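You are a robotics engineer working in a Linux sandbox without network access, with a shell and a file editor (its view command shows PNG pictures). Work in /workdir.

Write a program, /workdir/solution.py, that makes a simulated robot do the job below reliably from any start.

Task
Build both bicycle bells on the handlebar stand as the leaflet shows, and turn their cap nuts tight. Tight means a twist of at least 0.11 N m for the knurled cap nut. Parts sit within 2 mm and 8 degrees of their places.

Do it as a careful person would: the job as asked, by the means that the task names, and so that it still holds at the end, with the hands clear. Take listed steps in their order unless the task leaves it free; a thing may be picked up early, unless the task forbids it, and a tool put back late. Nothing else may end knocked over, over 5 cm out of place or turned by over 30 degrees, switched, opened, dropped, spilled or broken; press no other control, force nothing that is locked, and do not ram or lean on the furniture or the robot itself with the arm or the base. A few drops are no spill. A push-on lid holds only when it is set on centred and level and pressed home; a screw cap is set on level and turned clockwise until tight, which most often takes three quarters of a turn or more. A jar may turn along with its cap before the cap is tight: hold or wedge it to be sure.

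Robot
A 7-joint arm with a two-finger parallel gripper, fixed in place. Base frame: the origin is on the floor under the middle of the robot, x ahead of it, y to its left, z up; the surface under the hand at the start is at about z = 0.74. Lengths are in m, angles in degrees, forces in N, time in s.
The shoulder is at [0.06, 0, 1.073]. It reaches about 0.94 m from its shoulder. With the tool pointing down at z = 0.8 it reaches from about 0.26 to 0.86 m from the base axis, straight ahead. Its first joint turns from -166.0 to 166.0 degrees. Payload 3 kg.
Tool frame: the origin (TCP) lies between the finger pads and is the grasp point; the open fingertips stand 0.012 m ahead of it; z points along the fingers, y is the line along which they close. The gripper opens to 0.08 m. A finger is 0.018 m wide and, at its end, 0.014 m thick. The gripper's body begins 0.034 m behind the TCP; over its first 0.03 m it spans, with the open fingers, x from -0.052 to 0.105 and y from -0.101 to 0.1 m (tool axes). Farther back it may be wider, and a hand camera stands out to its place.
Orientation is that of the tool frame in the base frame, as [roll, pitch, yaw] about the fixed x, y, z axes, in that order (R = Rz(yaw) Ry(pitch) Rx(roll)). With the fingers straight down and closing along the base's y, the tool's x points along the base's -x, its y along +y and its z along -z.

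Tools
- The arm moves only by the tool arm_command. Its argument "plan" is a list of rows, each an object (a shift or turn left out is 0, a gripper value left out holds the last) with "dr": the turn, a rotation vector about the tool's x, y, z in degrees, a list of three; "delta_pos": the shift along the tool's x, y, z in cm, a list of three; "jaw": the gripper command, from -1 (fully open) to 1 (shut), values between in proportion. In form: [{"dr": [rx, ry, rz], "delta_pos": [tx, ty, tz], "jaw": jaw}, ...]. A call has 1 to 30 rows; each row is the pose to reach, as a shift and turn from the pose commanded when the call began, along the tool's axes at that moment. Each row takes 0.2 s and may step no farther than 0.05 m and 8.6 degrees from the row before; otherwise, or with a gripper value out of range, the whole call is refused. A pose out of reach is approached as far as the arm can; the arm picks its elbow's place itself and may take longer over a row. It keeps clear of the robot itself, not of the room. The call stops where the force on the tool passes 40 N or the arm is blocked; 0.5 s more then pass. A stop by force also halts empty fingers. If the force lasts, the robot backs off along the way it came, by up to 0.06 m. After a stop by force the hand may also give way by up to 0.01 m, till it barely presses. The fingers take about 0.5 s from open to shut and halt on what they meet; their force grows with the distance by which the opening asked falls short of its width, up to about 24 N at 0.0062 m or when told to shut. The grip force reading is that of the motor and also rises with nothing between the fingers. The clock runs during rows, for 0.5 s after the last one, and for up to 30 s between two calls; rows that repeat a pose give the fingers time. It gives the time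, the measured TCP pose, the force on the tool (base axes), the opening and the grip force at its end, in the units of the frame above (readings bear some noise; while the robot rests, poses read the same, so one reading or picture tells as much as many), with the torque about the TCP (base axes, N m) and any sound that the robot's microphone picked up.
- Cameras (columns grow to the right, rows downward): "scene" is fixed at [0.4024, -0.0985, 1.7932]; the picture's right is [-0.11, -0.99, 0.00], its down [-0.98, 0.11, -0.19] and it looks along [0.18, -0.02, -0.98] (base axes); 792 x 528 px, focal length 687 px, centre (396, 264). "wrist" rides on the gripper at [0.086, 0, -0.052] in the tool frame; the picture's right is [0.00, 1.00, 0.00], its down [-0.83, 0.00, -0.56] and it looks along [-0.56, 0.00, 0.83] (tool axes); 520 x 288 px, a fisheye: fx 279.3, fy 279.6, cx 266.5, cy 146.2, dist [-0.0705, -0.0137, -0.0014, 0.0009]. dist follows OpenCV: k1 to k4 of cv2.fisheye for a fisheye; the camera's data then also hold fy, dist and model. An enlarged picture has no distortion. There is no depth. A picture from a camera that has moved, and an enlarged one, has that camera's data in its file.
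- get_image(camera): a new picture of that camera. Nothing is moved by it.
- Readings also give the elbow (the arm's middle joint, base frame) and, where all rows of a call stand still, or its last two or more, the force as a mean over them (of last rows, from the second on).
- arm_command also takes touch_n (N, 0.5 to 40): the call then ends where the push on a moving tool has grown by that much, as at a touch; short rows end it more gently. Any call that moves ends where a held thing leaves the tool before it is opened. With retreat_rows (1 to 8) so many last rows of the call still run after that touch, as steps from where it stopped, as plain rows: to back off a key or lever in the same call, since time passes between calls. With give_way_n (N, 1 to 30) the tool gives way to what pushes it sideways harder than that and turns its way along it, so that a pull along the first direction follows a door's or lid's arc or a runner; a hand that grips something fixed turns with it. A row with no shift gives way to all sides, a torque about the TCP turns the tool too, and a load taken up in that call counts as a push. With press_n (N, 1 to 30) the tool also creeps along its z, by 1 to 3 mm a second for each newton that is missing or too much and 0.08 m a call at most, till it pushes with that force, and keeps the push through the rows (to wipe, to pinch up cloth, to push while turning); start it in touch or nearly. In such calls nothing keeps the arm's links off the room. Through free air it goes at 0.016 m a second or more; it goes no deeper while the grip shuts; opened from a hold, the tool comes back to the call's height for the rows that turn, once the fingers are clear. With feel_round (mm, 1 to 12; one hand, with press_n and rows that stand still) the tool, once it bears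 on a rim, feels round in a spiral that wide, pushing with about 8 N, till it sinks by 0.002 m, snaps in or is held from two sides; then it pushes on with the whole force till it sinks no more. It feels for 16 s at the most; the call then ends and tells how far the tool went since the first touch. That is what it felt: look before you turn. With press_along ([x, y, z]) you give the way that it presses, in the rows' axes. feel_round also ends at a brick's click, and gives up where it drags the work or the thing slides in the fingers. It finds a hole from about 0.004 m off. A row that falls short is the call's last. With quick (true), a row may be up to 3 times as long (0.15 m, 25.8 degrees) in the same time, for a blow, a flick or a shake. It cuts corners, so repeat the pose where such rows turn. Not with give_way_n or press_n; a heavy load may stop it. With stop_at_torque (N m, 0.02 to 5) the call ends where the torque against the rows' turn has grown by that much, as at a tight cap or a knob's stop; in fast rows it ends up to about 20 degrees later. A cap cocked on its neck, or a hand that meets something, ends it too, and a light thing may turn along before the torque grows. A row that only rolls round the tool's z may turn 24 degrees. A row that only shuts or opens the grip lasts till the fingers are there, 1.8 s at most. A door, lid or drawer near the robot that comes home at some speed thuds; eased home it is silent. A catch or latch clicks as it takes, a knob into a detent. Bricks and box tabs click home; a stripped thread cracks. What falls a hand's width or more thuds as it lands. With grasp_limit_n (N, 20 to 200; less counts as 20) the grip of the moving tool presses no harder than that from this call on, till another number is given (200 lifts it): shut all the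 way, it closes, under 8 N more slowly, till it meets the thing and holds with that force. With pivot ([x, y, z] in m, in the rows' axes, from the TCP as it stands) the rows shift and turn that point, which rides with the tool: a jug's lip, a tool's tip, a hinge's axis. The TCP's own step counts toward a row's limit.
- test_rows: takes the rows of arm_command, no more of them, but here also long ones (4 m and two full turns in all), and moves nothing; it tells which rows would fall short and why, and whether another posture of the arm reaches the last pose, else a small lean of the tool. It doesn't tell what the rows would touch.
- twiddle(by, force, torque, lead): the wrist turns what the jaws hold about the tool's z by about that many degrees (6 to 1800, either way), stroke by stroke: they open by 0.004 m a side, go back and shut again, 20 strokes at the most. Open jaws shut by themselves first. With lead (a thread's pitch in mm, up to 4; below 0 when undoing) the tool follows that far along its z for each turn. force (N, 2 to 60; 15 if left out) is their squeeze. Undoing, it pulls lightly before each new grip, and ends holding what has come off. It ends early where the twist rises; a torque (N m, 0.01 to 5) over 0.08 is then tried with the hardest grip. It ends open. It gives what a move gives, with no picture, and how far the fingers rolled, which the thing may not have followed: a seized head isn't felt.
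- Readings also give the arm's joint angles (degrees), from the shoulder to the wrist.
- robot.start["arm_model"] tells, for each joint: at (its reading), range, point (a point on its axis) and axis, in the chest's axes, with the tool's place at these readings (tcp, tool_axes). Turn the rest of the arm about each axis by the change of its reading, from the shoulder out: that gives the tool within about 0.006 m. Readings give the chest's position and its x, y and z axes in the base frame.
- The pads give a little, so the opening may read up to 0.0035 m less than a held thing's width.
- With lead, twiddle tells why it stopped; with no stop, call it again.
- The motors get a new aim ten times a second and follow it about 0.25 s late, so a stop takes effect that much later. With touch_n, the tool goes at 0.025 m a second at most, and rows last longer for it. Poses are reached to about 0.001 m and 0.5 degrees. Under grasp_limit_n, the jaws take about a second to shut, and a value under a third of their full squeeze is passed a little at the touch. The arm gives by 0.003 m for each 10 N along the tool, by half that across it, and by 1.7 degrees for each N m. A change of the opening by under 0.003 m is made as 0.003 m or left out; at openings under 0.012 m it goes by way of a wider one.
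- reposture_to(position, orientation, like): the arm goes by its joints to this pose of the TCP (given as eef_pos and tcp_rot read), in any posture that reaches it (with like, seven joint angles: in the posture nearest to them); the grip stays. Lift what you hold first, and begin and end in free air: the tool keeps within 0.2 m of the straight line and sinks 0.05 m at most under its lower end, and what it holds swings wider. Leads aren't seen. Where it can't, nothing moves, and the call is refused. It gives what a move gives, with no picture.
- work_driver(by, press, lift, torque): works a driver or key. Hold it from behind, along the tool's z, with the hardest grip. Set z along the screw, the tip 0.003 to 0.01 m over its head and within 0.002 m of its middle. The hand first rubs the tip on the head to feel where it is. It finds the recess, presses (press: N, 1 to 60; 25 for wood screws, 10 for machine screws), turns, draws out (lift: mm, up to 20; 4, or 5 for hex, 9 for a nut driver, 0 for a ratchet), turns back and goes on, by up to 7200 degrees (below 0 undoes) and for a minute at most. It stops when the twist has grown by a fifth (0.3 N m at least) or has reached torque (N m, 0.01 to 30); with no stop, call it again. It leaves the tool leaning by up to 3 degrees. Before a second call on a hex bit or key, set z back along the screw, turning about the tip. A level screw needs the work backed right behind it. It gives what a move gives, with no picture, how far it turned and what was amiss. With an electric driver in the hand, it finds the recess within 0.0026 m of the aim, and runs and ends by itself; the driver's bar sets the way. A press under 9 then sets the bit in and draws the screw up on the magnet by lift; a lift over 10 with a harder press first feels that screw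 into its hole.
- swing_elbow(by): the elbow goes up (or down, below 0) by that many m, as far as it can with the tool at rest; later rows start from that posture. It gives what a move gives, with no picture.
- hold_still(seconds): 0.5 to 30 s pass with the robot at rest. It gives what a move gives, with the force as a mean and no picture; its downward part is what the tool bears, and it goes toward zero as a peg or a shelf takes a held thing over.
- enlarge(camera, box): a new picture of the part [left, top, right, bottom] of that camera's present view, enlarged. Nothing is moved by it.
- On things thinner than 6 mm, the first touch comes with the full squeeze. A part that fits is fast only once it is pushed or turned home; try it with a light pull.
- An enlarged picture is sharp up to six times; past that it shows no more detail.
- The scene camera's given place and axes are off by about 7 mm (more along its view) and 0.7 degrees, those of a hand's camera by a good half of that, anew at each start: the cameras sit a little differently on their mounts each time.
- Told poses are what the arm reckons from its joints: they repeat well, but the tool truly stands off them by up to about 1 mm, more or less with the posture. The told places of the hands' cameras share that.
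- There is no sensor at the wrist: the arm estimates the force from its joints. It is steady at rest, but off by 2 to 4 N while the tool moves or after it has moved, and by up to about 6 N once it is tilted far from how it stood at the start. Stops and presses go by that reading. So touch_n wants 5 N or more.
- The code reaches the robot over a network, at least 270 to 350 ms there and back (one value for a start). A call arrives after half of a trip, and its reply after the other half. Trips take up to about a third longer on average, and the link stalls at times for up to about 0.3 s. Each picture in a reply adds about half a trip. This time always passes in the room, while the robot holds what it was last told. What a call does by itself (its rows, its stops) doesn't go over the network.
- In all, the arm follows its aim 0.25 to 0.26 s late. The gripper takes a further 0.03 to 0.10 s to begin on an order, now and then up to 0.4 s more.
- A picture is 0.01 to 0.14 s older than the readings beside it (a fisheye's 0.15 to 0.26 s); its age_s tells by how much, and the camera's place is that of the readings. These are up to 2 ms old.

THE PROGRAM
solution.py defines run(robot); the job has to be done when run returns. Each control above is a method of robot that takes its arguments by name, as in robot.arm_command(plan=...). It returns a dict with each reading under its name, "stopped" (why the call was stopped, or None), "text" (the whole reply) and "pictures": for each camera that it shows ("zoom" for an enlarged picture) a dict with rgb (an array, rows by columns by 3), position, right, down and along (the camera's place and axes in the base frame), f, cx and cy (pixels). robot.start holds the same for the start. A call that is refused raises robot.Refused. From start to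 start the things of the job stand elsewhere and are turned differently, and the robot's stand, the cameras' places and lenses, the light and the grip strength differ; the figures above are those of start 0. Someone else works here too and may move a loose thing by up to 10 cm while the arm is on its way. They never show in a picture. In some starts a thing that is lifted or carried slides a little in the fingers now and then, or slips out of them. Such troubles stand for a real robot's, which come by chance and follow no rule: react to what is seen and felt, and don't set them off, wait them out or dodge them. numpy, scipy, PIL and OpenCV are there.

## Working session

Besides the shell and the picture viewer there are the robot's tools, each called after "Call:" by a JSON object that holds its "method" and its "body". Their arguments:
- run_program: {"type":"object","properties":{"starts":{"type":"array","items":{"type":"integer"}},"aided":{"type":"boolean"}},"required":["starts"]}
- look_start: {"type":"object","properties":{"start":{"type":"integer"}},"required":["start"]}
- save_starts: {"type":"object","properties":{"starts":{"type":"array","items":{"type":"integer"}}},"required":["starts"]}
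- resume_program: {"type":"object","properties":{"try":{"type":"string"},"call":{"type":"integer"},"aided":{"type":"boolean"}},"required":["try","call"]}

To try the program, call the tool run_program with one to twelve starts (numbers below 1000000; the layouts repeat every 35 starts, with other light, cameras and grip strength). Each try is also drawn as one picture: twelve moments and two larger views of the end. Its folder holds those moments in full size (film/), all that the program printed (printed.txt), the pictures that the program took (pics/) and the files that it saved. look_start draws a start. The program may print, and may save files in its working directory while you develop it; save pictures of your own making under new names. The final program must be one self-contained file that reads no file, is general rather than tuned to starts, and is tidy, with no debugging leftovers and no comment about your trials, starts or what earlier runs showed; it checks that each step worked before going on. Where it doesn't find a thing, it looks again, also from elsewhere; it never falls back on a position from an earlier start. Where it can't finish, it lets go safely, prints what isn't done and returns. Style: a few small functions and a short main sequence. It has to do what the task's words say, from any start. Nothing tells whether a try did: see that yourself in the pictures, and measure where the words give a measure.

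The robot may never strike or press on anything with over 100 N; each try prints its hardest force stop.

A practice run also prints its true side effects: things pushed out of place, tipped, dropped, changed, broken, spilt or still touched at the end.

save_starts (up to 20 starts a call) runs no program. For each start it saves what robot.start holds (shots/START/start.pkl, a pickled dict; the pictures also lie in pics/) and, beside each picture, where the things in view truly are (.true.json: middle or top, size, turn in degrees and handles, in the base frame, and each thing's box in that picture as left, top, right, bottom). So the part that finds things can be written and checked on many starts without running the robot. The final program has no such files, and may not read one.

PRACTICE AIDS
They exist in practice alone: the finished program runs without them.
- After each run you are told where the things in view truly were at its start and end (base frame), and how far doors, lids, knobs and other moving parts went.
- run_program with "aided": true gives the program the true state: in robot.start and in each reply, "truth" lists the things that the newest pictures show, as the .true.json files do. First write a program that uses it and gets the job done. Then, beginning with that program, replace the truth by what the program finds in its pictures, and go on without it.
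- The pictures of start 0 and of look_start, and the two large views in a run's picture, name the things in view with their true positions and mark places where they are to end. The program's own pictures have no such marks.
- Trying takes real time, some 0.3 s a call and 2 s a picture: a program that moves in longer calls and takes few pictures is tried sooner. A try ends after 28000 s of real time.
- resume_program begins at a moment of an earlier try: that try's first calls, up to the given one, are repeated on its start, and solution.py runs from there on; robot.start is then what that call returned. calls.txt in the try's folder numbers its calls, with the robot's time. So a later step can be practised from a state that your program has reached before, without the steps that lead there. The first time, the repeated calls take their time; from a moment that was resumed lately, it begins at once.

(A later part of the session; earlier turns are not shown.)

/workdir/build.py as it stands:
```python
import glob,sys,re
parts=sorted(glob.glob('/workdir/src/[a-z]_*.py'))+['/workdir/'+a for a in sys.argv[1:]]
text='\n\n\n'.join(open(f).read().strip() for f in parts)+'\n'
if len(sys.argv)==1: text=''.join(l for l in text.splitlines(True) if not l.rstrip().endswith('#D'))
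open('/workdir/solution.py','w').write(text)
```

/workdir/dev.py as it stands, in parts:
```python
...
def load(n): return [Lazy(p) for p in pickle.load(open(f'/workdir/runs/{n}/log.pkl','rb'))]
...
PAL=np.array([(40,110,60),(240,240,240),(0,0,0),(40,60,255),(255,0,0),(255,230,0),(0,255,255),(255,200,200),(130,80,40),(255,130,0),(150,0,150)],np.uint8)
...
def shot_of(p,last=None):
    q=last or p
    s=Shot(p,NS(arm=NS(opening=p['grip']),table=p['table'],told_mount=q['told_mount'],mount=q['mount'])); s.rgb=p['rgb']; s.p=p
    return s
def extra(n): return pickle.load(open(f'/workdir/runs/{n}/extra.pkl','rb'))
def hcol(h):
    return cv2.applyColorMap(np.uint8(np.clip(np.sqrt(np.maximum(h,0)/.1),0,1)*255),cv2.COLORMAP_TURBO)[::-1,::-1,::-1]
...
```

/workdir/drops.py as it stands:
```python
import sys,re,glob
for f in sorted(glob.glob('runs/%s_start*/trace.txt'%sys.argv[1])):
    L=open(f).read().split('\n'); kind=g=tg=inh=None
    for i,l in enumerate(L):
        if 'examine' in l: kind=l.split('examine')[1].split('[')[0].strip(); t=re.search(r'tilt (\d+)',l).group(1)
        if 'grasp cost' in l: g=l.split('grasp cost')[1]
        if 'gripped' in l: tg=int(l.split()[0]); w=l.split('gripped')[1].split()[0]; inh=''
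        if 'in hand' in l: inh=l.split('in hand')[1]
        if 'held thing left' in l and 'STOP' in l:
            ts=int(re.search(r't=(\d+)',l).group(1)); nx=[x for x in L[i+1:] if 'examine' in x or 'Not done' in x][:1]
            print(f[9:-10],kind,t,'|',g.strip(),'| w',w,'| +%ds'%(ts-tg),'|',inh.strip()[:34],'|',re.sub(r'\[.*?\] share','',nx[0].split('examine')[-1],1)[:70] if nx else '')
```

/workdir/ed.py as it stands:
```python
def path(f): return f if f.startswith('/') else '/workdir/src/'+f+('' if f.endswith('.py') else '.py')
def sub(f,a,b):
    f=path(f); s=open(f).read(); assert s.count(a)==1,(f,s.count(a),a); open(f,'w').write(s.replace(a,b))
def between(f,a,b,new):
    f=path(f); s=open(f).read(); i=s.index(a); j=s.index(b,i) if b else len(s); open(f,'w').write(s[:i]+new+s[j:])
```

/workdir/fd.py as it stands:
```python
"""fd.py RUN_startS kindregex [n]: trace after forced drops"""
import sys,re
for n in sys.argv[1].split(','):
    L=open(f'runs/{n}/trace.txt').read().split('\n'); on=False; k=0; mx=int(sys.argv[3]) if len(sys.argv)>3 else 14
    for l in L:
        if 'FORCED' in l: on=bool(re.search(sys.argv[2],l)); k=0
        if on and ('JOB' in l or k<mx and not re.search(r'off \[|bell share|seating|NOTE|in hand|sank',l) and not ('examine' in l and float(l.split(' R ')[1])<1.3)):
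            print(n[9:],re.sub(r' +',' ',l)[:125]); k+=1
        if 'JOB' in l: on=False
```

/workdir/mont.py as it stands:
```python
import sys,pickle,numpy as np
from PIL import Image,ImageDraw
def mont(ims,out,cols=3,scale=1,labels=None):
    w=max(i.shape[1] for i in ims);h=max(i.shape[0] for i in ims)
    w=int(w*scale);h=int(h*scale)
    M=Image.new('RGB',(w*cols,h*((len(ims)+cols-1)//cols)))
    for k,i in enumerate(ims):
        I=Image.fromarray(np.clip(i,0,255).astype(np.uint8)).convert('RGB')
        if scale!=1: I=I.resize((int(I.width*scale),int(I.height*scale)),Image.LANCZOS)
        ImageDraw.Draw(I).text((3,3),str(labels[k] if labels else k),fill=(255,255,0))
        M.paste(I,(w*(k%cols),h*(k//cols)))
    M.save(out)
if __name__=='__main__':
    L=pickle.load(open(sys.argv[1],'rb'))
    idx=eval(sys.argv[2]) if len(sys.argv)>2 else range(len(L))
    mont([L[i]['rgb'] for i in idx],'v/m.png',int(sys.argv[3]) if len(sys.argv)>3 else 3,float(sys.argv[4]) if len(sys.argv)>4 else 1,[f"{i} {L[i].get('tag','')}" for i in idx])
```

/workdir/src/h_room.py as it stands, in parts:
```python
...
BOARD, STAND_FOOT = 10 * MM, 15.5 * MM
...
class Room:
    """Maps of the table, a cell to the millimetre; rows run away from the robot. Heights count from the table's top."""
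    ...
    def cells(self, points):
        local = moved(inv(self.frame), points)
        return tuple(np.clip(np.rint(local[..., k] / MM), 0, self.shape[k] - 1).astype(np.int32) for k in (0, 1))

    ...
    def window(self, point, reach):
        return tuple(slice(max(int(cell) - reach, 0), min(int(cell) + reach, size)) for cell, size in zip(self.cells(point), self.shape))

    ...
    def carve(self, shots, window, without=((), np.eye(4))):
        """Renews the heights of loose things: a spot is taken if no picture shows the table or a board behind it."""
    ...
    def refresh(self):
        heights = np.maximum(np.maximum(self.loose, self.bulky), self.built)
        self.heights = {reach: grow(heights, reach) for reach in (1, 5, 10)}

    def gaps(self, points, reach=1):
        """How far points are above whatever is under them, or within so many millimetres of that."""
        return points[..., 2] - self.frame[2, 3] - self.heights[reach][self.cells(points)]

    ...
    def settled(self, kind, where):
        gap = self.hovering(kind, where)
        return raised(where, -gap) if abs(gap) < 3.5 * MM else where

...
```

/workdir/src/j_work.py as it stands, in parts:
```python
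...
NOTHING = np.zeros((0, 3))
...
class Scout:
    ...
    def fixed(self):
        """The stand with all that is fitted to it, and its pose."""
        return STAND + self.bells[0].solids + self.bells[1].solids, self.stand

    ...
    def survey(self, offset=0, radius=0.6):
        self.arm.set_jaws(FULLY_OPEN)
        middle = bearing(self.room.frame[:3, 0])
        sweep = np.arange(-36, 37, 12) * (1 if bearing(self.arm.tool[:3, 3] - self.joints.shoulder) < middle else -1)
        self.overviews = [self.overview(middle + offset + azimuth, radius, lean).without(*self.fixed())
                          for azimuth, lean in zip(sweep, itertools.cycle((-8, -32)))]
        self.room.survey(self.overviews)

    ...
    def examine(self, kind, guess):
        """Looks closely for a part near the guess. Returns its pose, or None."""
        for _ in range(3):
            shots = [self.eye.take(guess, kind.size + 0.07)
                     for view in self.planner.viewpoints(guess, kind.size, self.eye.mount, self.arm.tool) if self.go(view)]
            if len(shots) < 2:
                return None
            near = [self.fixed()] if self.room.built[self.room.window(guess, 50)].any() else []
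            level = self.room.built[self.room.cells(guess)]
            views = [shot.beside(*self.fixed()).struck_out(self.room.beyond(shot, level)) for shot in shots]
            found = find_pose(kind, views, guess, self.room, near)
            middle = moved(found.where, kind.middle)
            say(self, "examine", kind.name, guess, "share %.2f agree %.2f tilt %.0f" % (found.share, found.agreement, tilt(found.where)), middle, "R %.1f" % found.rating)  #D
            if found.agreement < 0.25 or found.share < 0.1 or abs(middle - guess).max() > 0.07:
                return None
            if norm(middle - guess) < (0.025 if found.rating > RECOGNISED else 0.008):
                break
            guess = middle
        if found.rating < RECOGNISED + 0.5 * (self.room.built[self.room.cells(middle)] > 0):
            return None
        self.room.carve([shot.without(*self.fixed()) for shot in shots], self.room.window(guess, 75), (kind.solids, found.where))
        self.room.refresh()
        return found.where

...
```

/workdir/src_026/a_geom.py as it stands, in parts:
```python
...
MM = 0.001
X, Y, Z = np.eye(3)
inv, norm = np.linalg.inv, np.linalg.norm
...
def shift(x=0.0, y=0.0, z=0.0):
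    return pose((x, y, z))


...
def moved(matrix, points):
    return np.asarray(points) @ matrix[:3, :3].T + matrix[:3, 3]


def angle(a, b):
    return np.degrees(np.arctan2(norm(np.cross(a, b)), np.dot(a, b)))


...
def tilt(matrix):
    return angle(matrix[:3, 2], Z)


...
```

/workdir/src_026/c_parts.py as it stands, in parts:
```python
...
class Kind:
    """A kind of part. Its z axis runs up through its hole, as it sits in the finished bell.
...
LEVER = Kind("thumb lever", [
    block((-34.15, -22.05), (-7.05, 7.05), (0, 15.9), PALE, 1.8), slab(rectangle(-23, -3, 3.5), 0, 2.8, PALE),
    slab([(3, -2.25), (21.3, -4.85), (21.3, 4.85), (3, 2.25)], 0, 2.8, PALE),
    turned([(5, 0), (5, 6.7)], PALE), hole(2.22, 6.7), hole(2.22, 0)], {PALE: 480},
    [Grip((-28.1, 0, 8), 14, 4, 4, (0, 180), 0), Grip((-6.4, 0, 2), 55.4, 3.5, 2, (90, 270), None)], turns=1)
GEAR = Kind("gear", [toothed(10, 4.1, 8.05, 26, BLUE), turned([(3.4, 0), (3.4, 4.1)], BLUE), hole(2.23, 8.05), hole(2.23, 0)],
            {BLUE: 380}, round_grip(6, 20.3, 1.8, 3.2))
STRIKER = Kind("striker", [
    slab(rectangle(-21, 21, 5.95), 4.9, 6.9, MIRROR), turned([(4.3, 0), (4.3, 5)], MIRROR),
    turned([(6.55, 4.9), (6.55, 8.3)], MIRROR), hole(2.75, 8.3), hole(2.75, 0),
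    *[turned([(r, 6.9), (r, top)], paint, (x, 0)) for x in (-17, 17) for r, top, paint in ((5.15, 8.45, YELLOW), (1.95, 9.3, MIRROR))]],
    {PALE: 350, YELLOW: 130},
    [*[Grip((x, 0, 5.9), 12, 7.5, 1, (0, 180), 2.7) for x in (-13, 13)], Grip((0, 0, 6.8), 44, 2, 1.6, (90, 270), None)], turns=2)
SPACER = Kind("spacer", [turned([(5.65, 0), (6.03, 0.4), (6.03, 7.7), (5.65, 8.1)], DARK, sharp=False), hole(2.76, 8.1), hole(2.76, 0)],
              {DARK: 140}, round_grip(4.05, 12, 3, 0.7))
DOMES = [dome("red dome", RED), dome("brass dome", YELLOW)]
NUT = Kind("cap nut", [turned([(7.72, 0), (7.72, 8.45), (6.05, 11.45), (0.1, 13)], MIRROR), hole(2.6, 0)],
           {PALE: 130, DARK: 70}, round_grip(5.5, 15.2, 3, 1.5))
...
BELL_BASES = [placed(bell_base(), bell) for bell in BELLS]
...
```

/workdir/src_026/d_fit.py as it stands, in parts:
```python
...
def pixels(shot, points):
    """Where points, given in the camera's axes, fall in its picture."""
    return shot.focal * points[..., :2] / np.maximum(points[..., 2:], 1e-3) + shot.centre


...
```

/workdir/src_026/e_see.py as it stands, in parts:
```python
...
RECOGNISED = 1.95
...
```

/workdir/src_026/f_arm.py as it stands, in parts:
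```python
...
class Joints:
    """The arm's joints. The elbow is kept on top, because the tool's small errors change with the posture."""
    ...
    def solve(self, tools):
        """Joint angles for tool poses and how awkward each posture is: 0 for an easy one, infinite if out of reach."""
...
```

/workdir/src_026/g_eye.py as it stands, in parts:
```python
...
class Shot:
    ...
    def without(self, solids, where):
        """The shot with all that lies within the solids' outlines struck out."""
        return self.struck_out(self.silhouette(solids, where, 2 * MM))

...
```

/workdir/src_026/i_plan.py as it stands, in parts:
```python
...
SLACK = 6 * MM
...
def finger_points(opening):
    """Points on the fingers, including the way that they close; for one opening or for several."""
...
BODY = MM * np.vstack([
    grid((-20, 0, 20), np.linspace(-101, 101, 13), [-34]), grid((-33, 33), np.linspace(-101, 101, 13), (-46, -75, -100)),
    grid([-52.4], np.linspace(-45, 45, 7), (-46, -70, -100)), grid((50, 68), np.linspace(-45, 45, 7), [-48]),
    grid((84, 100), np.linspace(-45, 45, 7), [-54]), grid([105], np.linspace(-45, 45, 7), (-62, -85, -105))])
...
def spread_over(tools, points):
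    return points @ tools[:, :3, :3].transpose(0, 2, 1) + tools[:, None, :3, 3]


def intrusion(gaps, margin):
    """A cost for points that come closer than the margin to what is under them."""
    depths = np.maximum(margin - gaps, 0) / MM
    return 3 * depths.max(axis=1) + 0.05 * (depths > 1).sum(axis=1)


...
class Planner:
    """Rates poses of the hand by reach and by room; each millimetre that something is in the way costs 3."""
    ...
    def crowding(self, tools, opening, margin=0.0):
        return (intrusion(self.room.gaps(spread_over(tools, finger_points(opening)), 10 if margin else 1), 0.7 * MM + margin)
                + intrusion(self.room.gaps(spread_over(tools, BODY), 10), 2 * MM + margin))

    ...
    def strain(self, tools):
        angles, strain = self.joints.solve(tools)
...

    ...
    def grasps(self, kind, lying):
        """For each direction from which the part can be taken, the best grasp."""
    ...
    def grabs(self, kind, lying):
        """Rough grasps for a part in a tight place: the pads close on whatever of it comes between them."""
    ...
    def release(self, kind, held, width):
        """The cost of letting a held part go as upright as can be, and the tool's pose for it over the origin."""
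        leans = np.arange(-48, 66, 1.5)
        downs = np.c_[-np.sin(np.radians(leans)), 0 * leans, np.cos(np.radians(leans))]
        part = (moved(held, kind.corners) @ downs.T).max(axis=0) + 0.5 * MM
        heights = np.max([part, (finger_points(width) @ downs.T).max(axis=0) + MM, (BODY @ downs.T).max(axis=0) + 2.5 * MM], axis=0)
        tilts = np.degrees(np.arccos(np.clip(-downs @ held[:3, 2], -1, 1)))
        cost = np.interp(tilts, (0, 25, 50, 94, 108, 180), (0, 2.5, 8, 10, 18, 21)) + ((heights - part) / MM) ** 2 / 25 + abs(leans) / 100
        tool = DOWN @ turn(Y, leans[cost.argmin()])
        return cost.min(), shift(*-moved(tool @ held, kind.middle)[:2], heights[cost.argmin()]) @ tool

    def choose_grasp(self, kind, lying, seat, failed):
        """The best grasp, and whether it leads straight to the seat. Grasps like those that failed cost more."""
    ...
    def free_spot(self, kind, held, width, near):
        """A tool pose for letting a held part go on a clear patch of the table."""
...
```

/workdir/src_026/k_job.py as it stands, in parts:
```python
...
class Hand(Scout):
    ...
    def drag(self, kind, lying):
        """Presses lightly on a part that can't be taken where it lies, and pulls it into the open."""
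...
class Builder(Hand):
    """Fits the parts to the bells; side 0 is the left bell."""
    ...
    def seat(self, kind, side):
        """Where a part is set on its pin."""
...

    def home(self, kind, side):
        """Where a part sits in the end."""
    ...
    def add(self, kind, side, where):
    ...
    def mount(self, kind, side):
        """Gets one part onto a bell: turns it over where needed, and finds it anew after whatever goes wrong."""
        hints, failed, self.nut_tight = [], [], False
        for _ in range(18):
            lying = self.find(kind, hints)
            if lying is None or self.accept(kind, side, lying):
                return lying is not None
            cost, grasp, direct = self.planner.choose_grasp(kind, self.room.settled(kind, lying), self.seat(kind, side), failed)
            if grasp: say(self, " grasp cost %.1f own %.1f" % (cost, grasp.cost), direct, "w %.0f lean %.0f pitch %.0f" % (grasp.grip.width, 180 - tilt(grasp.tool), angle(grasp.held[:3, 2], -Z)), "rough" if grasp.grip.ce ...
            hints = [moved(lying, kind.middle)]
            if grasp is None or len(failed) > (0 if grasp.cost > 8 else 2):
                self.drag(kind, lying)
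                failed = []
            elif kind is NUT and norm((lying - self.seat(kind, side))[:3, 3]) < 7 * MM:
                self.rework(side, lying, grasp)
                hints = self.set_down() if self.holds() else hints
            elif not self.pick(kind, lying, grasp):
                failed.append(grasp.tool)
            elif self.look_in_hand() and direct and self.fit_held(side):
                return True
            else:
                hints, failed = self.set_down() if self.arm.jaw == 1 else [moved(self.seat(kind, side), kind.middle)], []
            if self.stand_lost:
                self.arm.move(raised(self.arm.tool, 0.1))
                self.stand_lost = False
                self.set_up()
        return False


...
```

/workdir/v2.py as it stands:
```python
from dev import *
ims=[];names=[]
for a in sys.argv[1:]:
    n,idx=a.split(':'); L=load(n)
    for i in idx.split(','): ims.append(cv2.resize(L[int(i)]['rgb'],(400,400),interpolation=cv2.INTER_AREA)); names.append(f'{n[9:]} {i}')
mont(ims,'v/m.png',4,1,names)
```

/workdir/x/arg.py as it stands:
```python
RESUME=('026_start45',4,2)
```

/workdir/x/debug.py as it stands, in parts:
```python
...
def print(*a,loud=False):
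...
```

```bash
cd /workdir; python fd.py 028_start0,028_start5,028_start13,028_start26 spacer 9;  python fd.py 028_start0 gear 12; python fd.py 028_start5 striker 14; grep -h "STOP" runs/028_start{0,13}/trace.txt | grep -v -E "sank|twist|left the|number" | cut -c1-150
```

```text
0 1102 #160 FORCED DROP spacer [-22.9 17.7 128.9]
0 1161 #171 examine spacer [0.719 0.145 0.75 ] share 0.62 agree 0.76 tilt 0 [0.722 0.145 0.743] R 3.9
0 1161 #171 grasp cost 1.5 own 1.3 True w 12 lean 4 pitch 4 [-2. -0. 10.]
0 1173 #172 pre-grasp share 0.60 agree 0.48 [0.1 0.1 0.1]
0 1177 #172 down miss [ 0.5 -0.4 -0.1] F [ 0.6 0.1 -0.6]
0 1178 #172 gripped 10.5 F [ 0.5 0. -0.7]
0 1196 #175 insert miss [0.3 0. 0.1] F [ 2.4 -1.3 1.4] False
0 1200 #177 seated share 0.66 [-0.2 0. -0. ] [2. 1.2 0.3]
0 1200 #177 JOB spacer 0 True
5 2277 #294 FORCED DROP spacer [-74.3 -18.6 128.9]
5 2456 #322 examine spacer [0.497 0.258 0.751] share 0.61 agree 0.83 tilt 1 [0.493 0.259 0.744] R 4.1
5 2456 #322 grasp cost 1.4 own 1.3 True w 12 lean 1 pitch 0 [-0. -0. 10.]
5 2466 #323 pre-grasp share 0.73 agree 0.92 [0. 0.1 0.1]
5 2469 #323 down miss [ 0.1 -0.1 -0.1] F [-3.5 0.1 0.9]
5 2471 #323 gripped 11.2 F [-3.5 0.2 0.9]
5 2487 #326 insert miss [-0.3 -0.3 0.1] F [-2.4 -0.2 2.8] False
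5 2491 #328 seated share 0.73 [-0.2 -0.2 0.1] [-1.7 1.8 -0.1]
5 2491 #328 JOB spacer 0 True
13 1117 #166 FORCED DROP spacer [ 58.1 -44.7 129.7]
13 1154 #175 examine spacer [0.38 0.278 0.749] share 0.62 agree 0.85 tilt 90 [0.378 0.277 0.744] R 3.8
13 1154 #175 grasp cost 17.2 own 4.4 False w 15 lean 48 pitch 45 rough
13 1168 #176 pre-grasp share 0.59 agree 0.93 [ 0.1 0.5 -0.1]
13 1172 #176 down miss [-0.5 -0.3 0.8] F [-0.9 1.8 2.6]
13 1174 #176 gripped 11.5 F [-2. 1.7 3.1]
13  STOP t=1179 stopped in row 5: the held thing left the tool; the commanded pose is now the measured one
13 1179 #177 set down miss [ 0. 0. 104.4] tilt 90
13 1222 #186 examine spacer [0.485 0.361 0.749] share 0.58 agree 0.85 tilt 1 [0.485 0.362 0.743] R 3.8
13 1887 #224 JOB spacer 1 False
26  922 #133 FORCED DROP spacer [ 41.9 11.5 129.4]
26 1304 #197 examine spacer [0.557 0.402 0.776] share 0.18 agree 0.62 tilt 29 [0.561 0.401 0.765] R 1.3
26 1557 #225 examine spacer [0.68 0.329 0.759] share 0.15 agree 0.63 tilt 68 [0.667 0.344 0.787] R 1.3
26 1589 #229 examine spacer [0.695 0.387 0.759] share 0.57 agree 0.68 tilt 51 [0.668 0.371 0.778] R 2.1
26 1644 #235 examine spacer [0.557 0.393 0.817] share 0.40 agree 0.67 tilt 29 [0.563 0.388 0.808] R 2.2
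26 1656 #237 JOB spacer 1 False
0  550 #71 FORCED DROP gear [ 95.5 40.6 129.3]
0  631 #94 examine gear [ 0.717 -0.101 0.75 ] share 0.23 agree 0.43 tilt 175 [ 0.719 -0.111 0.764] R 2.3
0  703 #107 examine gear [ 0.651 -0.235 0.76 ] share 0.17 agree 0.63 tilt 110 [ 0.62 -0.23 0.782] R 1.5
0  722 #109 examine gear [ 0.62 -0.23 0.782] share 0.15 agree 0.43 tilt 111 [ 0.634 -0.246 0.839] R 1.7
0  843 #125 JOB gear 1 False
5 1307 #198 FORCED DROP striker [ 33.9 0.2 129.7]
5 1666 #254 examine striker [0.579 0. 0.761] share 0.64 agree 0.80 tilt 1 [ 0.576 -0.002 0.762] R 3.9
5 1690 #256 examine striker [ 0.576 -0.002 0.762] share 0.48 agree 0.73 tilt 1 [ 0.576 -0.001 0.762] R 3.2
5 1728 #258 examine striker [ 0.576 -0.001 0.762] share 0.51 agree 0.73 tilt 2 [ 0.576 -0.001 0.762] R 3.2
5 1764 #260 examine striker [ 0.576 -0.001 0.762] share 0.48 agree 0.72 tilt 1 [ 0.576 -0. 0.762] R 3.1
5 1792 #262 examine striker [ 0.576 -0. 0.762] share 0.60 agree 0.75 tilt 1 [ 0.576 -0.002 0.762] R 3.6
5 1819 #264 examine striker [ 0.576 -0.002 0.762] share 0.49 agree 0.73 tilt 2 [ 0.576 -0.001 0.762] R 3.1
5 1855 #266 examine striker [ 0.576 -0.001 0.762] share 0.48 agree 0.71 tilt 1 [ 0.576 -0. 0.762] R 3.0
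5 1883 #268 examine striker [ 0.576 -0. 0.762] share 0.59 agree 0.75 tilt 1 [ 0.576 -0.002 0.762] R 3.7
5 1910 #270 examine striker [ 0.576 -0.002 0.762] share 0.48 agree 0.72 tilt 1 [ 0.576 -0.001 0.762] R 3.1
5 1937 #272 examine striker [ 0.576 -0.001 0.762] share 0.59 agree 0.75 tilt 1 [ 0.576 -0.001 0.762] R 3.7
5 1963 #274 examine striker [ 0.576 -0.001 0.762] share 0.41 agree 0.62 tilt 9 [ 0.576 -0.001 0.761] R 2.7
5 2000 #276 examine striker [ 0.576 -0.001 0.761] share 0.49 agree 0.73 tilt 1 [ 0.576 -0. 0.762] R 3.1
5 2037 #278 examine striker [ 0.576 -0. 0.762] share 0.49 agree 0.73 tilt 1 [ 0.576 -0. 0.762] R 3.1
5 2182 #286 JOB striker 1 False
  STOP t=1999 stopped in row 17: the force on the tool passed its limit at 40 N (the readings are from after the stop); the commanded pose is now the 
  STOP t=1334 stopped in row 11: the force on the tool passed its limit at 40 N (the readings are from after the stop); the commanded pose is now the 
```

```bash
cd /workdir && export OMP_NUM_THREADS=1 OPENBLAS_NUM_THREADS=1; awk '$1>=1222 && $1<1500 || /STOP t=13/' runs/028_start13/trace.txt | grep -v "R -\?0\.\|R 1\.[0-4]" | sed 's/  */ /g' | cut -c1-130 | head -30; echo; awk '$1>=1666 && $1<1800' runs/028_start5/trace.txt | sed 's/  */ /g'| cut -c1-130 | head -12; grep -B4 -A2 "STOP t=1999" runs/028_start0/trace.txt | sed 's/  */ /g'| cut -c1-130; python drops.py 026 | tail -12; python v2.py 028_start13:185,186 028_start5:253,254
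```

```text
1222 #186 examine spacer [0.485 0.361 0.749] share 0.58 agree 0.85 tilt 1 [0.485 0.362 0.743] R 3.8
1222 #186 grasp cost 31.9 own 20.5 False w 14 lean 49 pitch 49 rough
1238 #187 pre-grasp share 0.68 agree 0.72 [ 0.6 -0.6 -0. ]
1242 #187 down miss [-0.5 0. 3.1] F [-1.6 -1.7 1.5]
1266 #189 examine spacer [0.485 0.362 0.743] share 0.62 agree 0.80 tilt 1 [0.485 0.362 0.743] R 4.1
1266 #189 grasp cost 35.7 own 24.3 False w 13 lean 38 pitch 39 rough
1286 #189 drag miss [0.1 0.3 1.2] F [0. 0. 0.8]
1289 #189 dragged [-32.2 19.2 -1.7] F [ 6. -3.1 6.7]
1314 #191 examine spacer [0.485 0.362 0.743] share 0.59 agree 0.80 tilt 2 [0.486 0.361 0.743] R 3.9
1314 #191 grasp cost 41.9 own 31.0 False w 12 lean 36 pitch 38 rough
1331 #192 pre-grasp share 0.30 agree 0.67 [-0.1 -0.2 0. ]
 STOP t=1334 stopped in row 11: the force on the tool passed its limit at 40 N (the readings are from after the stop); the command
1334 #192 down miss [-0.4 0.3 3.7] F [-1.5 -1.1 0.9]
1359 #194 examine spacer [0.486 0.361 0.743] share 0.62 agree 0.79 tilt 2 [0.486 0.361 0.742] R 4.0
1359 #194 grasp cost 48.3 own 31.4 False w 12 lean 36 pitch 37 rough
1379 #194 drag miss [-0.1 0.4 1.2] F [-1.6 -0.6 3. ]
1382 #194 dragged [-27.8 28.2 -2.9] F [ 1.7 -2.7 3.8]
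1407 #196 examine spacer [0.486 0.361 0.742] share 0.65 agree 0.78 tilt 0 [0.486 0.361 0.743] R 3.9
1407 #196 grasp cost 43.3 own 32.5 False w 12 lean 36 pitch 36 rough
1424 #197 pre-grasp share 0.55 agree 0.79 [ 0.3 -0.6 -0. ]
1427 #197 down miss [-0.3 0.4 3.5] F [-1.9 -1.7 1. ]
1452 #199 examine spacer [0.486 0.361 0.743] share 0.63 agree 0.80 tilt 1 [0.486 0.362 0.743] R 3.9
1452 #199 grasp cost 49.0 own 32.1 False w 12 lean 36 pitch 36 rough
1472 #199 drag miss [-0. 1.3 0.8] F [-2.7 -1.7 3.8]
1475 #199 dragged [-26.1 28.6 -6.3] F [ 3. -4.9 5.8]

1666 #254 examine striker [0.579 0. 0.761] share 0.64 agree 0.80 tilt 1 [ 0.576 -0.002 0.762] R 3.9
1690 #256 examine striker [ 0.576 -0.002 0.762] share 0.48 agree 0.73 tilt 1 [ 0.576 -0.001 0.762] R 3.2
1728 #258 examine striker [ 0.576 -0.001 0.762] share 0.51 agree 0.73 tilt 2 [ 0.576 -0.001 0.762] R 3.2
1764 #260 examine striker [ 0.576 -0.001 0.762] share 0.48 agree 0.72 tilt 1 [ 0.576 -0. 0.762] R 3.1
1792 #262 examine striker [ 0.576 -0. 0.762] share 0.60 agree 0.75 tilt 1 [ 0.576 -0.002 0.762] R 3.6
1895 #264 examine spacer [ 0.63 -0.191 0.76 ] share 0.65 agree 0.96 tilt 2 [ 0.63 -0.192 0.759] R 4.2
1926 #266 examine spacer [ 0.63 -0.192 0.759] share 0.56 agree 0.96 tilt 1 [ 0.63 -0.192 0.759] R 4.0
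1956 #268 examine spacer [ 0.63 -0.192 0.759] share 0.66 agree 0.96 tilt 2 [ 0.63 -0.191 0.76 ] R 4.2
1986 #270 examine spacer [ 0.63 -0.191 0.76 ] share 0.66 agree 0.96 tilt 1 [ 0.63 -0.191 0.76 ] R 4.1
 STOP t=1999 stopped in row 17: the force on the tool passed its limit at 40 N (the readings are from after the stop); the command
2017 #272 examine spacer [ 0.63 -0.191 0.76 ] share 0.65 agree 0.96 tilt 1 [ 0.631 -0.192 0.759] R 4.2
2047 #274 examine spacer [ 0.631 -0.192 0.759] share 0.58 agree 0.96 tilt 1 [ 0.631 -0.192 0.759] R 4.1
start36 thumb lever 91 | 14.4 own 1.3 False w 55 lean 8 pitch 84 [ 2.  0. 10.] | w 54.1 | +3s |  |  thumb lever  0.69 agree 0.93 tilt 163 [0.55  0.576 0.742] R 3.6
start39 spacer 1 | 1.3 own 1.3 True w 12 lean 1 pitch 0 [-0.  0. 10.] | w 10.6 | +5s | share 0.80 [ 0.   0.  -0.6] [-0.1  |  spacer  0.59 agree 0.95 tilt 1 [0.778 0.134 0.753] R 4.1
start39 cap nut 3 | 8.2 own 0.9 False w 15 lean 14 pitch 16 [-7. -0.  9.] | w 14.2 | +8s | share 0.75 [ 0.   0.  -0.2] [-1.4  |  cap nut  0.53 agree 0.81 tilt 1 [ 0.547 -0.196  0.746] R 3.6
start40 spacer 1 | 1.4 own 1.3 True w 12 lean 1 pitch 0 [ 0.  0. 10.] | w 11.0 | +8s | share 0.88 [0.  0.  0.5] [0.1 1.1  |  spacer  0.63 agree 0.79 tilt 90 [0.519 0.368 0.745] R 3.7
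start43 gear 0 | 0.8 own 0.7 True w 20 lean 0 pitch 0 [-0. -0. 10.] | w 18.5 | +7s | share 0.53 [-0.  -0.1 -0.4] [-0.2  |  gear  0.52 agree 0.82 tilt 0 [0.457 0.563 0.744] R 4.0
start43 cap nut 89 | 18.3 own 7.5 False w 16 lean 36 pitch 53 rough | w 12.9 | +2s |  |  cap nut  0.53 agree 0.82 tilt 92 [0.759 0.146 0.746] R 3.7
start45 gear 0 | 0.9 own 0.7 True w 20 lean 0 pitch 0 [ 0. -0. 10.] | w 17.8 | +5s | share 0.58 [ 0.  -0.  -0.1] [-0.   |  gear  0.59 agree 0.81 tilt 0 [0.44  0.649 0.753] R 4.2
start45 gear 0 | 0.9 own 0.7 True w 20 lean 0 pitch 0 [ 0. -0. 10.] | w 18.2 | +8s | share 0.53 [ 0.1 -0.  -0. ] [-0.2  |  gear  0.48 agree 0.82 tilt 180 [0.542 0.349 0.744] R 4.0
start53 spacer 0 | 1.6 own 0.8 True w 12 lean 0 pitch 0 [-0. -0.  9.] | w 10.9 | +6s | share 0.80 [-0.   0.  -0.3] [ 0.2  |  spacer  0.52 agree 0.75 tilt 3 [0.328 0.69  0.742] R 3.6
start53 spacer 3 | 1.8 own 1.6 True w 12 lean 7 pitch 4 [-7. -0. 10.] | w 10.6 | +8s | share 0.88 [ 0.  -0.1 -0. ] [ 0.6  |  spacer  0.61 agree 0.82 tilt 1 [0.321 0.706 0.742] R 4.0/workdir/drops.py:11: DeprecationWarning: 'count' is passed as positional argument
  print(f[9:-10],kind,t,'|',g.strip(),'| w',w,'| +%ds'%(ts-tg),'|',inh.strip()[:34],'|',re.sub(r'\[.*?\] share','',nx[0].split('examine')[-1],1)[:70] if nx else '')
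```

View /workdir/v/m.png

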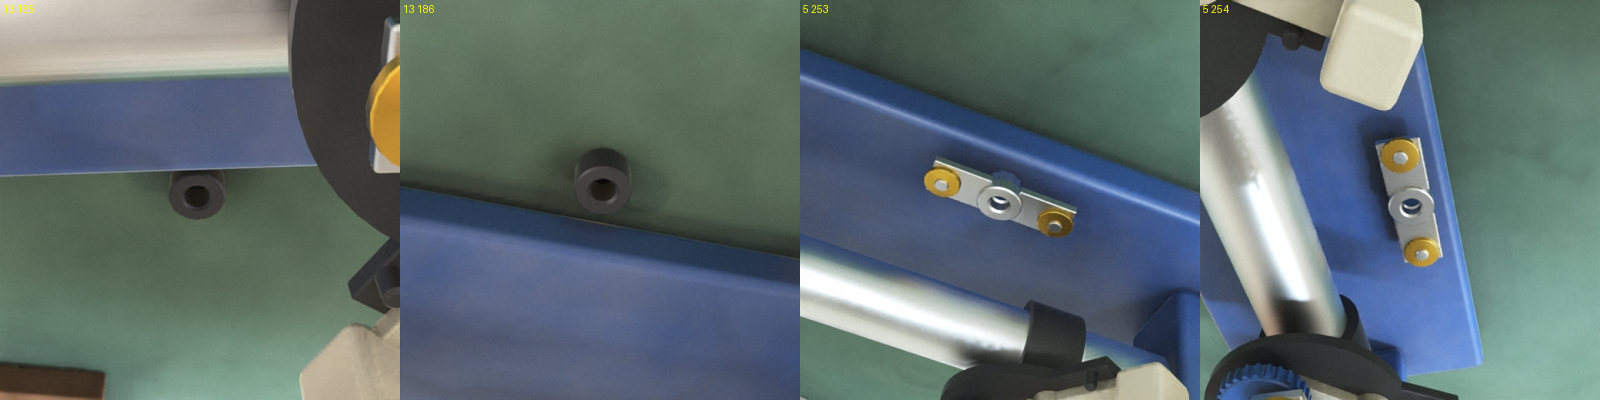

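```bash
cd /workdir && export OMP_NUM_THREADS=1 OPENBLAS_NUM_THREADS=1; cat > t13.py <<'E'
from dev import *
JOBS=[(k,s) for pair in [[LEVER]*2,[GEAR]*2,[STRIKER]*2,[SPACER]*2,DOMES,[NUT]*2] for s,k in enumerate(pair)]
def state(n,i,count,kind):
    """offline Builder as it was after the examine that ended with shot i"""
    L=load(n); E=extra(n); b=Builder.__new__(Builder); b.bells=[Kind('bell',s,{},[]) for s in BELL_BASES]
    b.stand=[f[2] for p in L[:i] for f in p['fits'] if f[0]=='bell'][-1]
    b.room=Room(E['room']['frame']@inv(shift(.25,-.75))); b.joints=Joints(E['start']); b.load=NOTHING
    for k,s in JOBS[:count]: b.add(k,s,b.home(k,s))
    idx=[j for j,p in enumerate(L[:i]) if abs(p['f']-497)<12 and j>8 and p['tcp'][0][2]>1][-7:]
    b.overviews=[shot_of(L[j]).without(*b.fixed()) for j in idx]; b.room.survey(b.overviews); b.planner=Planner(b.joints,b.room)
    where=L[i]['fits'][-1][2]; g=moved(where,kind.middle)
    b.room.carve([shot_of(L[j]).without(*b.fixed()) for j in (i-1,i)],b.room.window(g,75),(kind.solids,where)); b.room.refresh()
    return b,b.room.settled(kind,where)
CASES=[('028_start13',186,7,SPACER),('028_start5',254,5,STRIKER),('028_start0',264,7,SPACER),('028_start0',94,3,GEAR)]
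if __name__=='__main__':
  ims=[]
  for n,i,c,k in CASES:
    b,w=state(n,i,c,k); P=b.planner; g=moved(w,k.middle); print(n,k.name,moved(inv(b.stand),g)/MM)
    ims.append(cv2.resize(hcol(b.room.heights[1][b.room.window(g,130)]),(390,390),interpolation=cv2.INTER_NEAREST))
    for label in ('map','noloose'):
        if label=='noloose': b.room.loose[:]=0; b.room.refresh()
        for nm,G in (('grasp',P.grasps(k,w)),('grab',P.grabs(k,w))):
            for x in sorted(G,key=lambda x:x.cost)[:1]:
                T=x.tool[None]; print('  ',label,nm,'cost %.1f lean %.0f fingers %.1f body %.1f strain %.1f'%(x.cost,180-tilt(x.tool),intrusion(b.room.gaps(spread_over(T,finger_points(x.grip.width*MM+SLACK)),1),.7*MM)[0],intrusion(b.room.gaps(spread_over(T,BODY),10),2*MM)[0],P.strain(T)[0]))
  mont(ims,'v/m.png',4,1,['']*4)
E
python t13.py
```

```text
028_start13 spacer [ 17.69  -56.211   4.276]
   map grab cost 20.5 lean 49 fingers 8.6 body 3.2 strain 0.0
   noloose grasp cost 41.5 lean 45 fingers 14.0 body 14.4 strain 0.0
   noloose grab cost 20.5 lean 49 fingers 8.6 body 3.2 strain 0.0
028_start5 striker [-26.904 -33.795  21.087]
028_start0 spacer [-22.387  17.774  19.794]
028_start0 gear [95.396 40.749 20.467]
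   map grasp cost 13.0 lean 23 fingers 12.7 body 0.0 strain 0.0
   map grab cost 1.8 lean 24 fingers 0.0 body 0.0 strain 0.0
   noloose grasp cost 13.0 lean 23 fingers 12.7 body 0.0 strain 0.0
   noloose grab cost 1.8 lean 24 fingers 0.0 body 0.0 strain 0.0
```

```bash
cd /workdir && export OMP_NUM_THREADS=1 OPENBLAS_NUM_THREADS=1; python - <<'E'
from ed import *
sub('i_plan','leans = np.arange(-48, 66, 1.5)','leans = np.arange(-48, 90, 1.5)')
sub('i_plan','''        cost = np.interp(tilts, (0, 25, 50, 94, 108, 180), (0, 2.5, 8, 10, 18, 21)) + ((heights - part) / MM) ** 2 / 25 + abs(leans) / 100
''','''        tipping, fall = (54, 15 * MM) if kind in DOMES else (94, 5 * MM)
        cost = np.interp(tilts, (0, 25, 50, tipping, tipping + 14, 180), (0, 2.5, 8, 10, 18, 21)) + ((heights - part) / fall) ** 2 + abs(leans) / 100
''')
sub('i_plan','''        """The cost of letting a held part go as upright as can be, and the tool's pose for it over the origin."""''',
'''        """The cost of letting a held part go as upright as can be, and the tool's pose for it over the origin.

        A part that is let go at a tilt of more than its tipping angle falls back on its head.
        """''')
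E
cat > t14.py <<'E'
from t13 import *
import re
for n,i,c,k in (('028_start19',224,9,DOMES[1]),('028_start26',250,8,DOMES[0])):
    b,w=state(n,i,c,k); P=b.planner
    cost,g,d=P.choose_grasp(k,w,b.seat(k,c-8),[]); rc,T=P.release(k,g.held,g.grip.width*MM)
    T2=P.free_spot(k,g.held,g.grip.width*MM,g.tool[:3,3]); q,s=b.joints.solve(T2)
    print('cost %.1f own %.1f lean %.0f x-up %.2f pitch %.0f | release %.1f lean %.0f tilt %.0f drop %.0f'%(cost,g.cost,180-tilt(g.tool),g.tool[2,0],angle(g.held[:3,2],-Z),rc,180-tilt(T),tilt(T@g.held),moved(T@g.held,k.corners)[:,2].min()/MM),T2[:3,3],q,s,P.strain(T2[None]),P.crowding(T2[None],.07))
rows=[]
for f in sorted(glob.glob('runs/0[12]*/trace.txt')):
    n=f.split('/')[1]
    if int(n[:3]) not in (16,17,26,28) or not glob.glob(f'runs/{n}/extra.pkl'): continue
    S=extra(n)['stand']
    if S is None: continue
    for l in open(f):
        if ' examine ' in l and float(l.split(' R ')[1])>1.75:
            p=moved(inv(S),np.array(re.findall(r'\[(.*?)\]',l)[-1].split(),float))/MM; R=float(l.split(' R ')[1])
            if abs(p[0])<115 and abs(p[1])<47 and R<2.6: rows.append('%s %s %s R%.1f %s'%(n[1:3]+'s'+n[9:],l.split('#')[1].split()[0],l.split('examine ')[1].split(' [')[0],R,p.round().astype(int)))
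print('; '.join(rows))
E
python t14.py
```

```text
cost 22.5 own 0.3 lean 35 x-up -0.57 pitch 144 | release 15.2 lean 88 tilt 55 drop 29 [0.633 0.086 0.793] [[-10.385  70.187   0.     67.957  56.709 114.375  33.914]] [0.] [33.91] [0.]
cost 20.0 own 0.1 lean 37 x-up -0.61 pitch 140 | release 12.9 lean 88 tilt 51 drop 28 [0.62  0.115 0.793] [[  28.7     43.087    0.     126.28  -120.619   83.02    -9.141]] [0.] [34.12] [0.]
17s48 119 spacer R2.4 [ 56 -10  67]; 17s48 154 spacer R2.2 [58 -7 33]; 17s61 74 gear R1.9 [-40  10  52]; 17s61 78 gear R2.2 [-48  -1  65]; 17s67 129 spacer R1.9 [51  0 23]; 17s67 131 spacer R1.9 [55 -6 37]; 28s0 94 gear R2.3 [95 40 24]; 28s0 183 spacer R1.9 [105  19   6]; 28s0 244 spacer R2.0 [-48  -5  65]; 28s0 348 brass dome R2.2 [55  0 82]; 28s0 356 brass dome R2.3 [55  0 82]; 28s0 360 brass dome R2.1 [55  0 81]; 28s26 229 spacer R2.1 [58  8 39]; 28s26 235 spacer R2.2 [-48  -4  69]; 28s5 388 spacer R2.3 [ 27 -28  66]; 28s5 445 spacer R2.1 [-93 -18  41]; 28s5 547 brass dome R2.4 [ 69 -10  84]; 28s5 553 brass dome R2.4 [ 69 -10  84]; 28s8 210 brass dome R1.9 [59 13 80]
```

```bash
cd /workdir && export OMP_NUM_THREADS=1 OPENBLAS_NUM_THREADS=1; python - <<'E'
from ed import *
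sub('i_plan','''        heights = np.max([part, (finger_points(width) @ downs.T).max(axis=0) + MM, (BODY @ downs.T).max(axis=0) + 2.5 * MM], axis=0)
''','''        hand = [(points @ downs.T).max(axis=0) + margin * MM for points, margin in ((finger_points(width), 1), (BODY, 2.5), (-0.14 * Z[None], 65))]
        heights = np.max([part, *hand], axis=0)
''')
sub('j_work','''        if found.rating < RECOGNISED + 0.5 * (self.room.built[self.room.cells(middle)] > 0):
            return None
''','''        among_lookalikes = kind not in DOMES and self.room.built[self.room.cells(middle)] > 2 * STAND_FOOT
        if found.rating < RECOGNISED + 0.5 * among_lookalikes:
            return None
''')
sub('k_job','''        hints, failed, self.nut_tight = [], [], False
''','''        hints, failed, drags, self.nut_tight = [], [], 0, False
''')
sub('k_job','''                self.drag(kind, lying)
                failed = []
''','''                if drags == 4:
                    return False
                self.drag(kind, lying)
                failed, drags = [], drags + 1
''')
E
sed -i '/^rows=\[\]/,$d' t14.py; python t14.py
grep -E " 13(3[5-9]|4[0-9])\.[0-9] s" runs/028_start19/calls.txt | head -8
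echo "RESUME=('028_start19',9,1)" > x/arg.py; python build.py x/debug.py x/resume.py x/arg.py
```

```text
cost 23.9 own 0.3 lean 35 x-up -0.57 pitch 144 | release 16.7 lean 84 tilt 60 drop 24 [0.615 0.104 0.79 ] [[  26.755   40.606    0.     128.471 -121.802   78.109   -9.324]] [0.] [0.] [0.]
cost 21.3 own 0.1 lean 37 x-up -0.61 pitch 140 | release 14.2 lean 84 tilt 56 drop 23 [0.62  0.115 0.79 ] [[  27.715   41.277    0.     126.794 -120.643   77.758  -10.302]] [0.] [0.] [0.]
630 1335.2 s arm_command
631 1336.8 s arm_command
632 1338.6 s arm_command
633 1340.0 s arm_command
634 1342.1 s reposture_to
635 1342.4 s enlarge
636 1344.6 s reposture_to
637 1344.9 s enlarge
```

```bash
cd /workdir && export OMP_NUM_THREADS=1 OPENBLAS_NUM_THREADS=1; python - <<'E'
from ed import *
sub('i_plan','(54, 15 * MM)','(54, 20 * MM)')
E
python t14.py | cut -c1-110; python build.py x/debug.py x/resume.py x/arg.py
```

```text
cost 22.2 own 0.3 lean 35 x-up -0.57 pitch 144 | release 14.9 lean 88 tilt 55 drop 36 [0.615 0.104 0.801] [[  
cost 19.7 own 0.1 lean 37 x-up -0.61 pitch 140 | release 12.7 lean 88 tilt 51 drop 35 [0.62  0.115 0.801] [[  
```

Call:
{"method": "resume_program", "body": {"try": "028_start19", "call": 635}}

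```text
start 19: the program ran to its end; ended at 1646 s after 149 calls; force stops 0; side effects: none; picture: runs/029_start19/film.png
truly, at the start (base frame, m): bell stand middle [0.47, 0.409, 0.791], turned -40.0 degrees; thumb lever middle [0.359, 0.609, 0.758], turned -46.0 degrees; bell gear middle [0.219, 0.551, 0.744], turned -170.0 degrees; bell striker middle [0.293, 0.468, 0.745], turned 46.0 degrees; bell spacer middle [0.336, 0.563, 0.754], turned 111.0 degrees; red bell dome middle [0.671, 0.36, 0.758], turned 141.0 degrees; thumb lever middle [0.345, 0.705, 0.758], turned 107.0 degrees; bell gear middle [0.245, 0.679, 0.744], turned -50.0 degrees; bell striker middle [0.41, 0.653, 0.745], turned 125.0 degrees; bell spacer middle [0.383, 0.546, 0.754], turned -86.0 degrees; brass bell dome middle [0.583, 0.27, 0.757], turned 149.0 degrees; knurled cap nut middle [0.752, 0.202, 0.756], turned 144.0 degrees; knurled cap nut middle [0.716, 0.25, 0.756], turned 158.0 degrees; bell works board middle [0.332, 0.607, 0.748], turned -48.0 degrees; dome board middle [0.693, 0.255, 0.745], turned -45.0 degrees; bell leaflet middle [0.729, 0.621, 0.873], turned -47.0 degrees
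truly, at the end (base frame, m): bell stand middle [0.47, 0.409, 0.791], turned -40.0 degrees; thumb lever middle [0.495, 0.359, 0.816], turned 16.0 degrees; bell spacer middle [0.512, 0.374, 0.825], turned -131.0 degrees; red bell dome middle [0.428, 0.444, 0.825], turned -113.0 degrees; thumb lever middle [0.411, 0.43, 0.816], turned 16.0 degrees; bell gear middle [0.527, 0.368, 0.812], turned 39.0 degrees; bell striker middle [0.512, 0.374, 0.817], turned -22.0 degrees; brass bell dome middle [0.644, 0.408, 0.751], turned -85.0 degrees; knurled cap nut middle [0.752, 0.202, 0.756], turned 144.0 degrees; knurled cap nut middle [0.716, 0.25, 0.756], turned 158.0 degrees; dome board middle [0.693, 0.255, 0.745], turned -45.0 degrees; bell leaflet middle [0.729, 0.621, 0.873], turned -47.0 degrees; bell works board middle [0.331, 0.607, 0.748], turned -48.0 degrees
brass dome 1 False
end t=1646 cpu 35 shots 50
```

```bash
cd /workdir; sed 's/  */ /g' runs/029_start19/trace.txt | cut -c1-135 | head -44
```

```text
1441 #29 examine brass dome [0.572 0.399 0.75 ] share 0.06 agree -0.67 tilt 135 [0.581 0.404 0.786] R -0.4
1458 #31 examine brass dome [0.39 0.437 0.76 ] share 0.13 agree -0.16 tilt 16 [0.417 0.441 0.774] R 0.7
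1486 #33 examine brass dome [0.429 0.483 0.76 ] share 0.15 agree -0.17 tilt 87 [0.444 0.448 0.779] R 0.7
1508 #35 examine brass dome [0.43 0.403 0.76 ] share 0.16 agree -0.08 tilt 39 [0.428 0.439 0.769] R 0.7
1532 #37 examine brass dome [0.469 0.448 0.76 ] share 0.14 agree -0.58 tilt 52 [0.465 0.439 0.806] R -0.0
1551 #39 examine brass dome [0.471 0.368 0.76 ] share 0.26 agree -0.00 tilt 35 [0.519 0.37 0.764] R 1.0
1578 #41 examine brass dome [0.51 0.413 0.76 ] share 0.15 agree -0.16 tilt 60 [0.519 0.372 0.772] R 0.7
1596 #43 examine brass dome [0.512 0.333 0.76 ] share 0.13 agree -0.17 tilt 8 [0.509 0.359 0.771] R 0.6
1610 #45 examine brass dome [0.551 0.379 0.76 ] share 0.18 agree -0.07 tilt 17 [0.521 0.375 0.768] R 0.9
1629 #47 examine brass dome [0.428 0.444 0.817] share 0.11 agree 0.00 tilt 16 [0.452 0.421 0.755] R 0.0
1641 #49 examine brass dome [0.512 0.372 0.817] share 0.05 agree -0.29 tilt 34 [0.49 0.38 0.791] R 0.1
brass dome 1 False
end t=1646 cpu 35 shots 50
```

```bash
cd /workdir && export OMP_NUM_THREADS=1 OPENBLAS_NUM_THREADS=1; cat > t15.py <<'E'
from dev import *
L=load('029_start19'); ims=[]; p=np.array([.644,.408,.751]); names=[]
for i in range(0,28):
    s=shot_of(L[i]); u=pixels(s,moved(inv(s.camera),p))
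    if 0<u.min() and u.max()<520 and len(ims)<16:
        cut=lambda im: cv2.resize(cv2.getRectSubPix(np.ascontiguousarray(im),(200,200),tuple(map(float,u))),(200,200))
        ims+=[cut(s.rgb),cut(PAL[s.labels])]; names+=[str(i),'']
mont(ims,'v/m.png',8,1,names)
E
python t15.py
```

```text
(no output)
```

View /workdir/v/m.png

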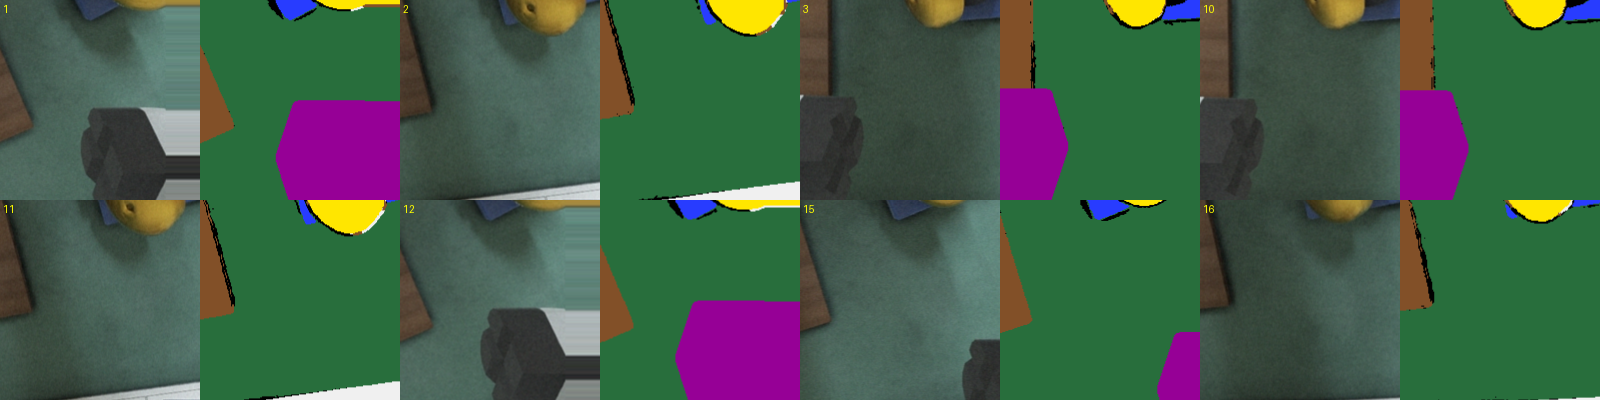

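```bash
cd /workdir && grep -E " 14(4[6-9]|5[0-4])\.[0-9] s" runs/028_start19/calls.txt | head -8
```

```text
703 1446.0 s enlarge
704 1447.7 s arm_command
705 1450.8 s reposture_to
706 1452.8 s arm_command
707 1453.2 s enlarge
```

Call:
{"method": "resume_program", "body": {"try": "028_start19", "call": 707}}

```text
start 19: the program ran to its end; ended at 1600 s after 69 calls; force stops 0; side effects: none; picture: runs/030_start19/film.png
truly, at the start (base frame, m): bell stand middle [0.47, 0.409, 0.791], turned -40.0 degrees; thumb lever middle [0.359, 0.609, 0.758], turned -46.0 degrees; bell gear middle [0.219, 0.551, 0.744], turned -170.0 degrees; bell striker middle [0.293, 0.468, 0.745], turned 46.0 degrees; bell spacer middle [0.336, 0.563, 0.754], turned 111.0 degrees; red bell dome middle [0.671, 0.36, 0.758], turned 141.0 degrees; thumb lever middle [0.345, 0.705, 0.758], turned 107.0 degrees; bell gear middle [0.245, 0.679, 0.744], turned -50.0 degrees; bell striker middle [0.41, 0.653, 0.745], turned 125.0 degrees; bell spacer middle [0.383, 0.546, 0.754], turned -86.0 degrees; brass bell dome middle [0.583, 0.27, 0.757], turned 149.0 degrees; knurled cap nut middle [0.752, 0.202, 0.756], turned 144.0 degrees; knurled cap nut middle [0.716, 0.25, 0.756], turned 158.0 degrees; bell works board middle [0.332, 0.607, 0.748], turned -48.0 degrees; dome board middle [0.693, 0.255, 0.745], turned -45.0 degrees; bell leaflet middle [0.729, 0.621, 0.873], turned -47.0 degrees
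truly, at the end (base frame, m): bell stand middle [0.47, 0.409, 0.791], turned -40.0 degrees; thumb lever middle [0.495, 0.359, 0.816], turned 16.0 degrees; red bell dome middle [0.428, 0.444, 0.825], turned -113.0 degrees; thumb lever middle [0.411, 0.43, 0.816], turned 16.0 degrees; brass bell dome middle [0.512, 0.374, 0.825], turned 42.0 degrees; knurled cap nut middle [0.752, 0.202, 0.756], turned 144.0 degrees; knurled cap nut middle [0.716, 0.25, 0.756], turned 158.0 degrees; dome board middle [0.693, 0.255, 0.745], turned -45.0 degrees; bell leaflet middle [0.729, 0.621, 0.873], turned -47.0 degrees; bell works board middle [0.331, 0.607, 0.748], turned -48.0 degrees
brass dome 1 True
end t=1599 cpu 17 shots 21
```

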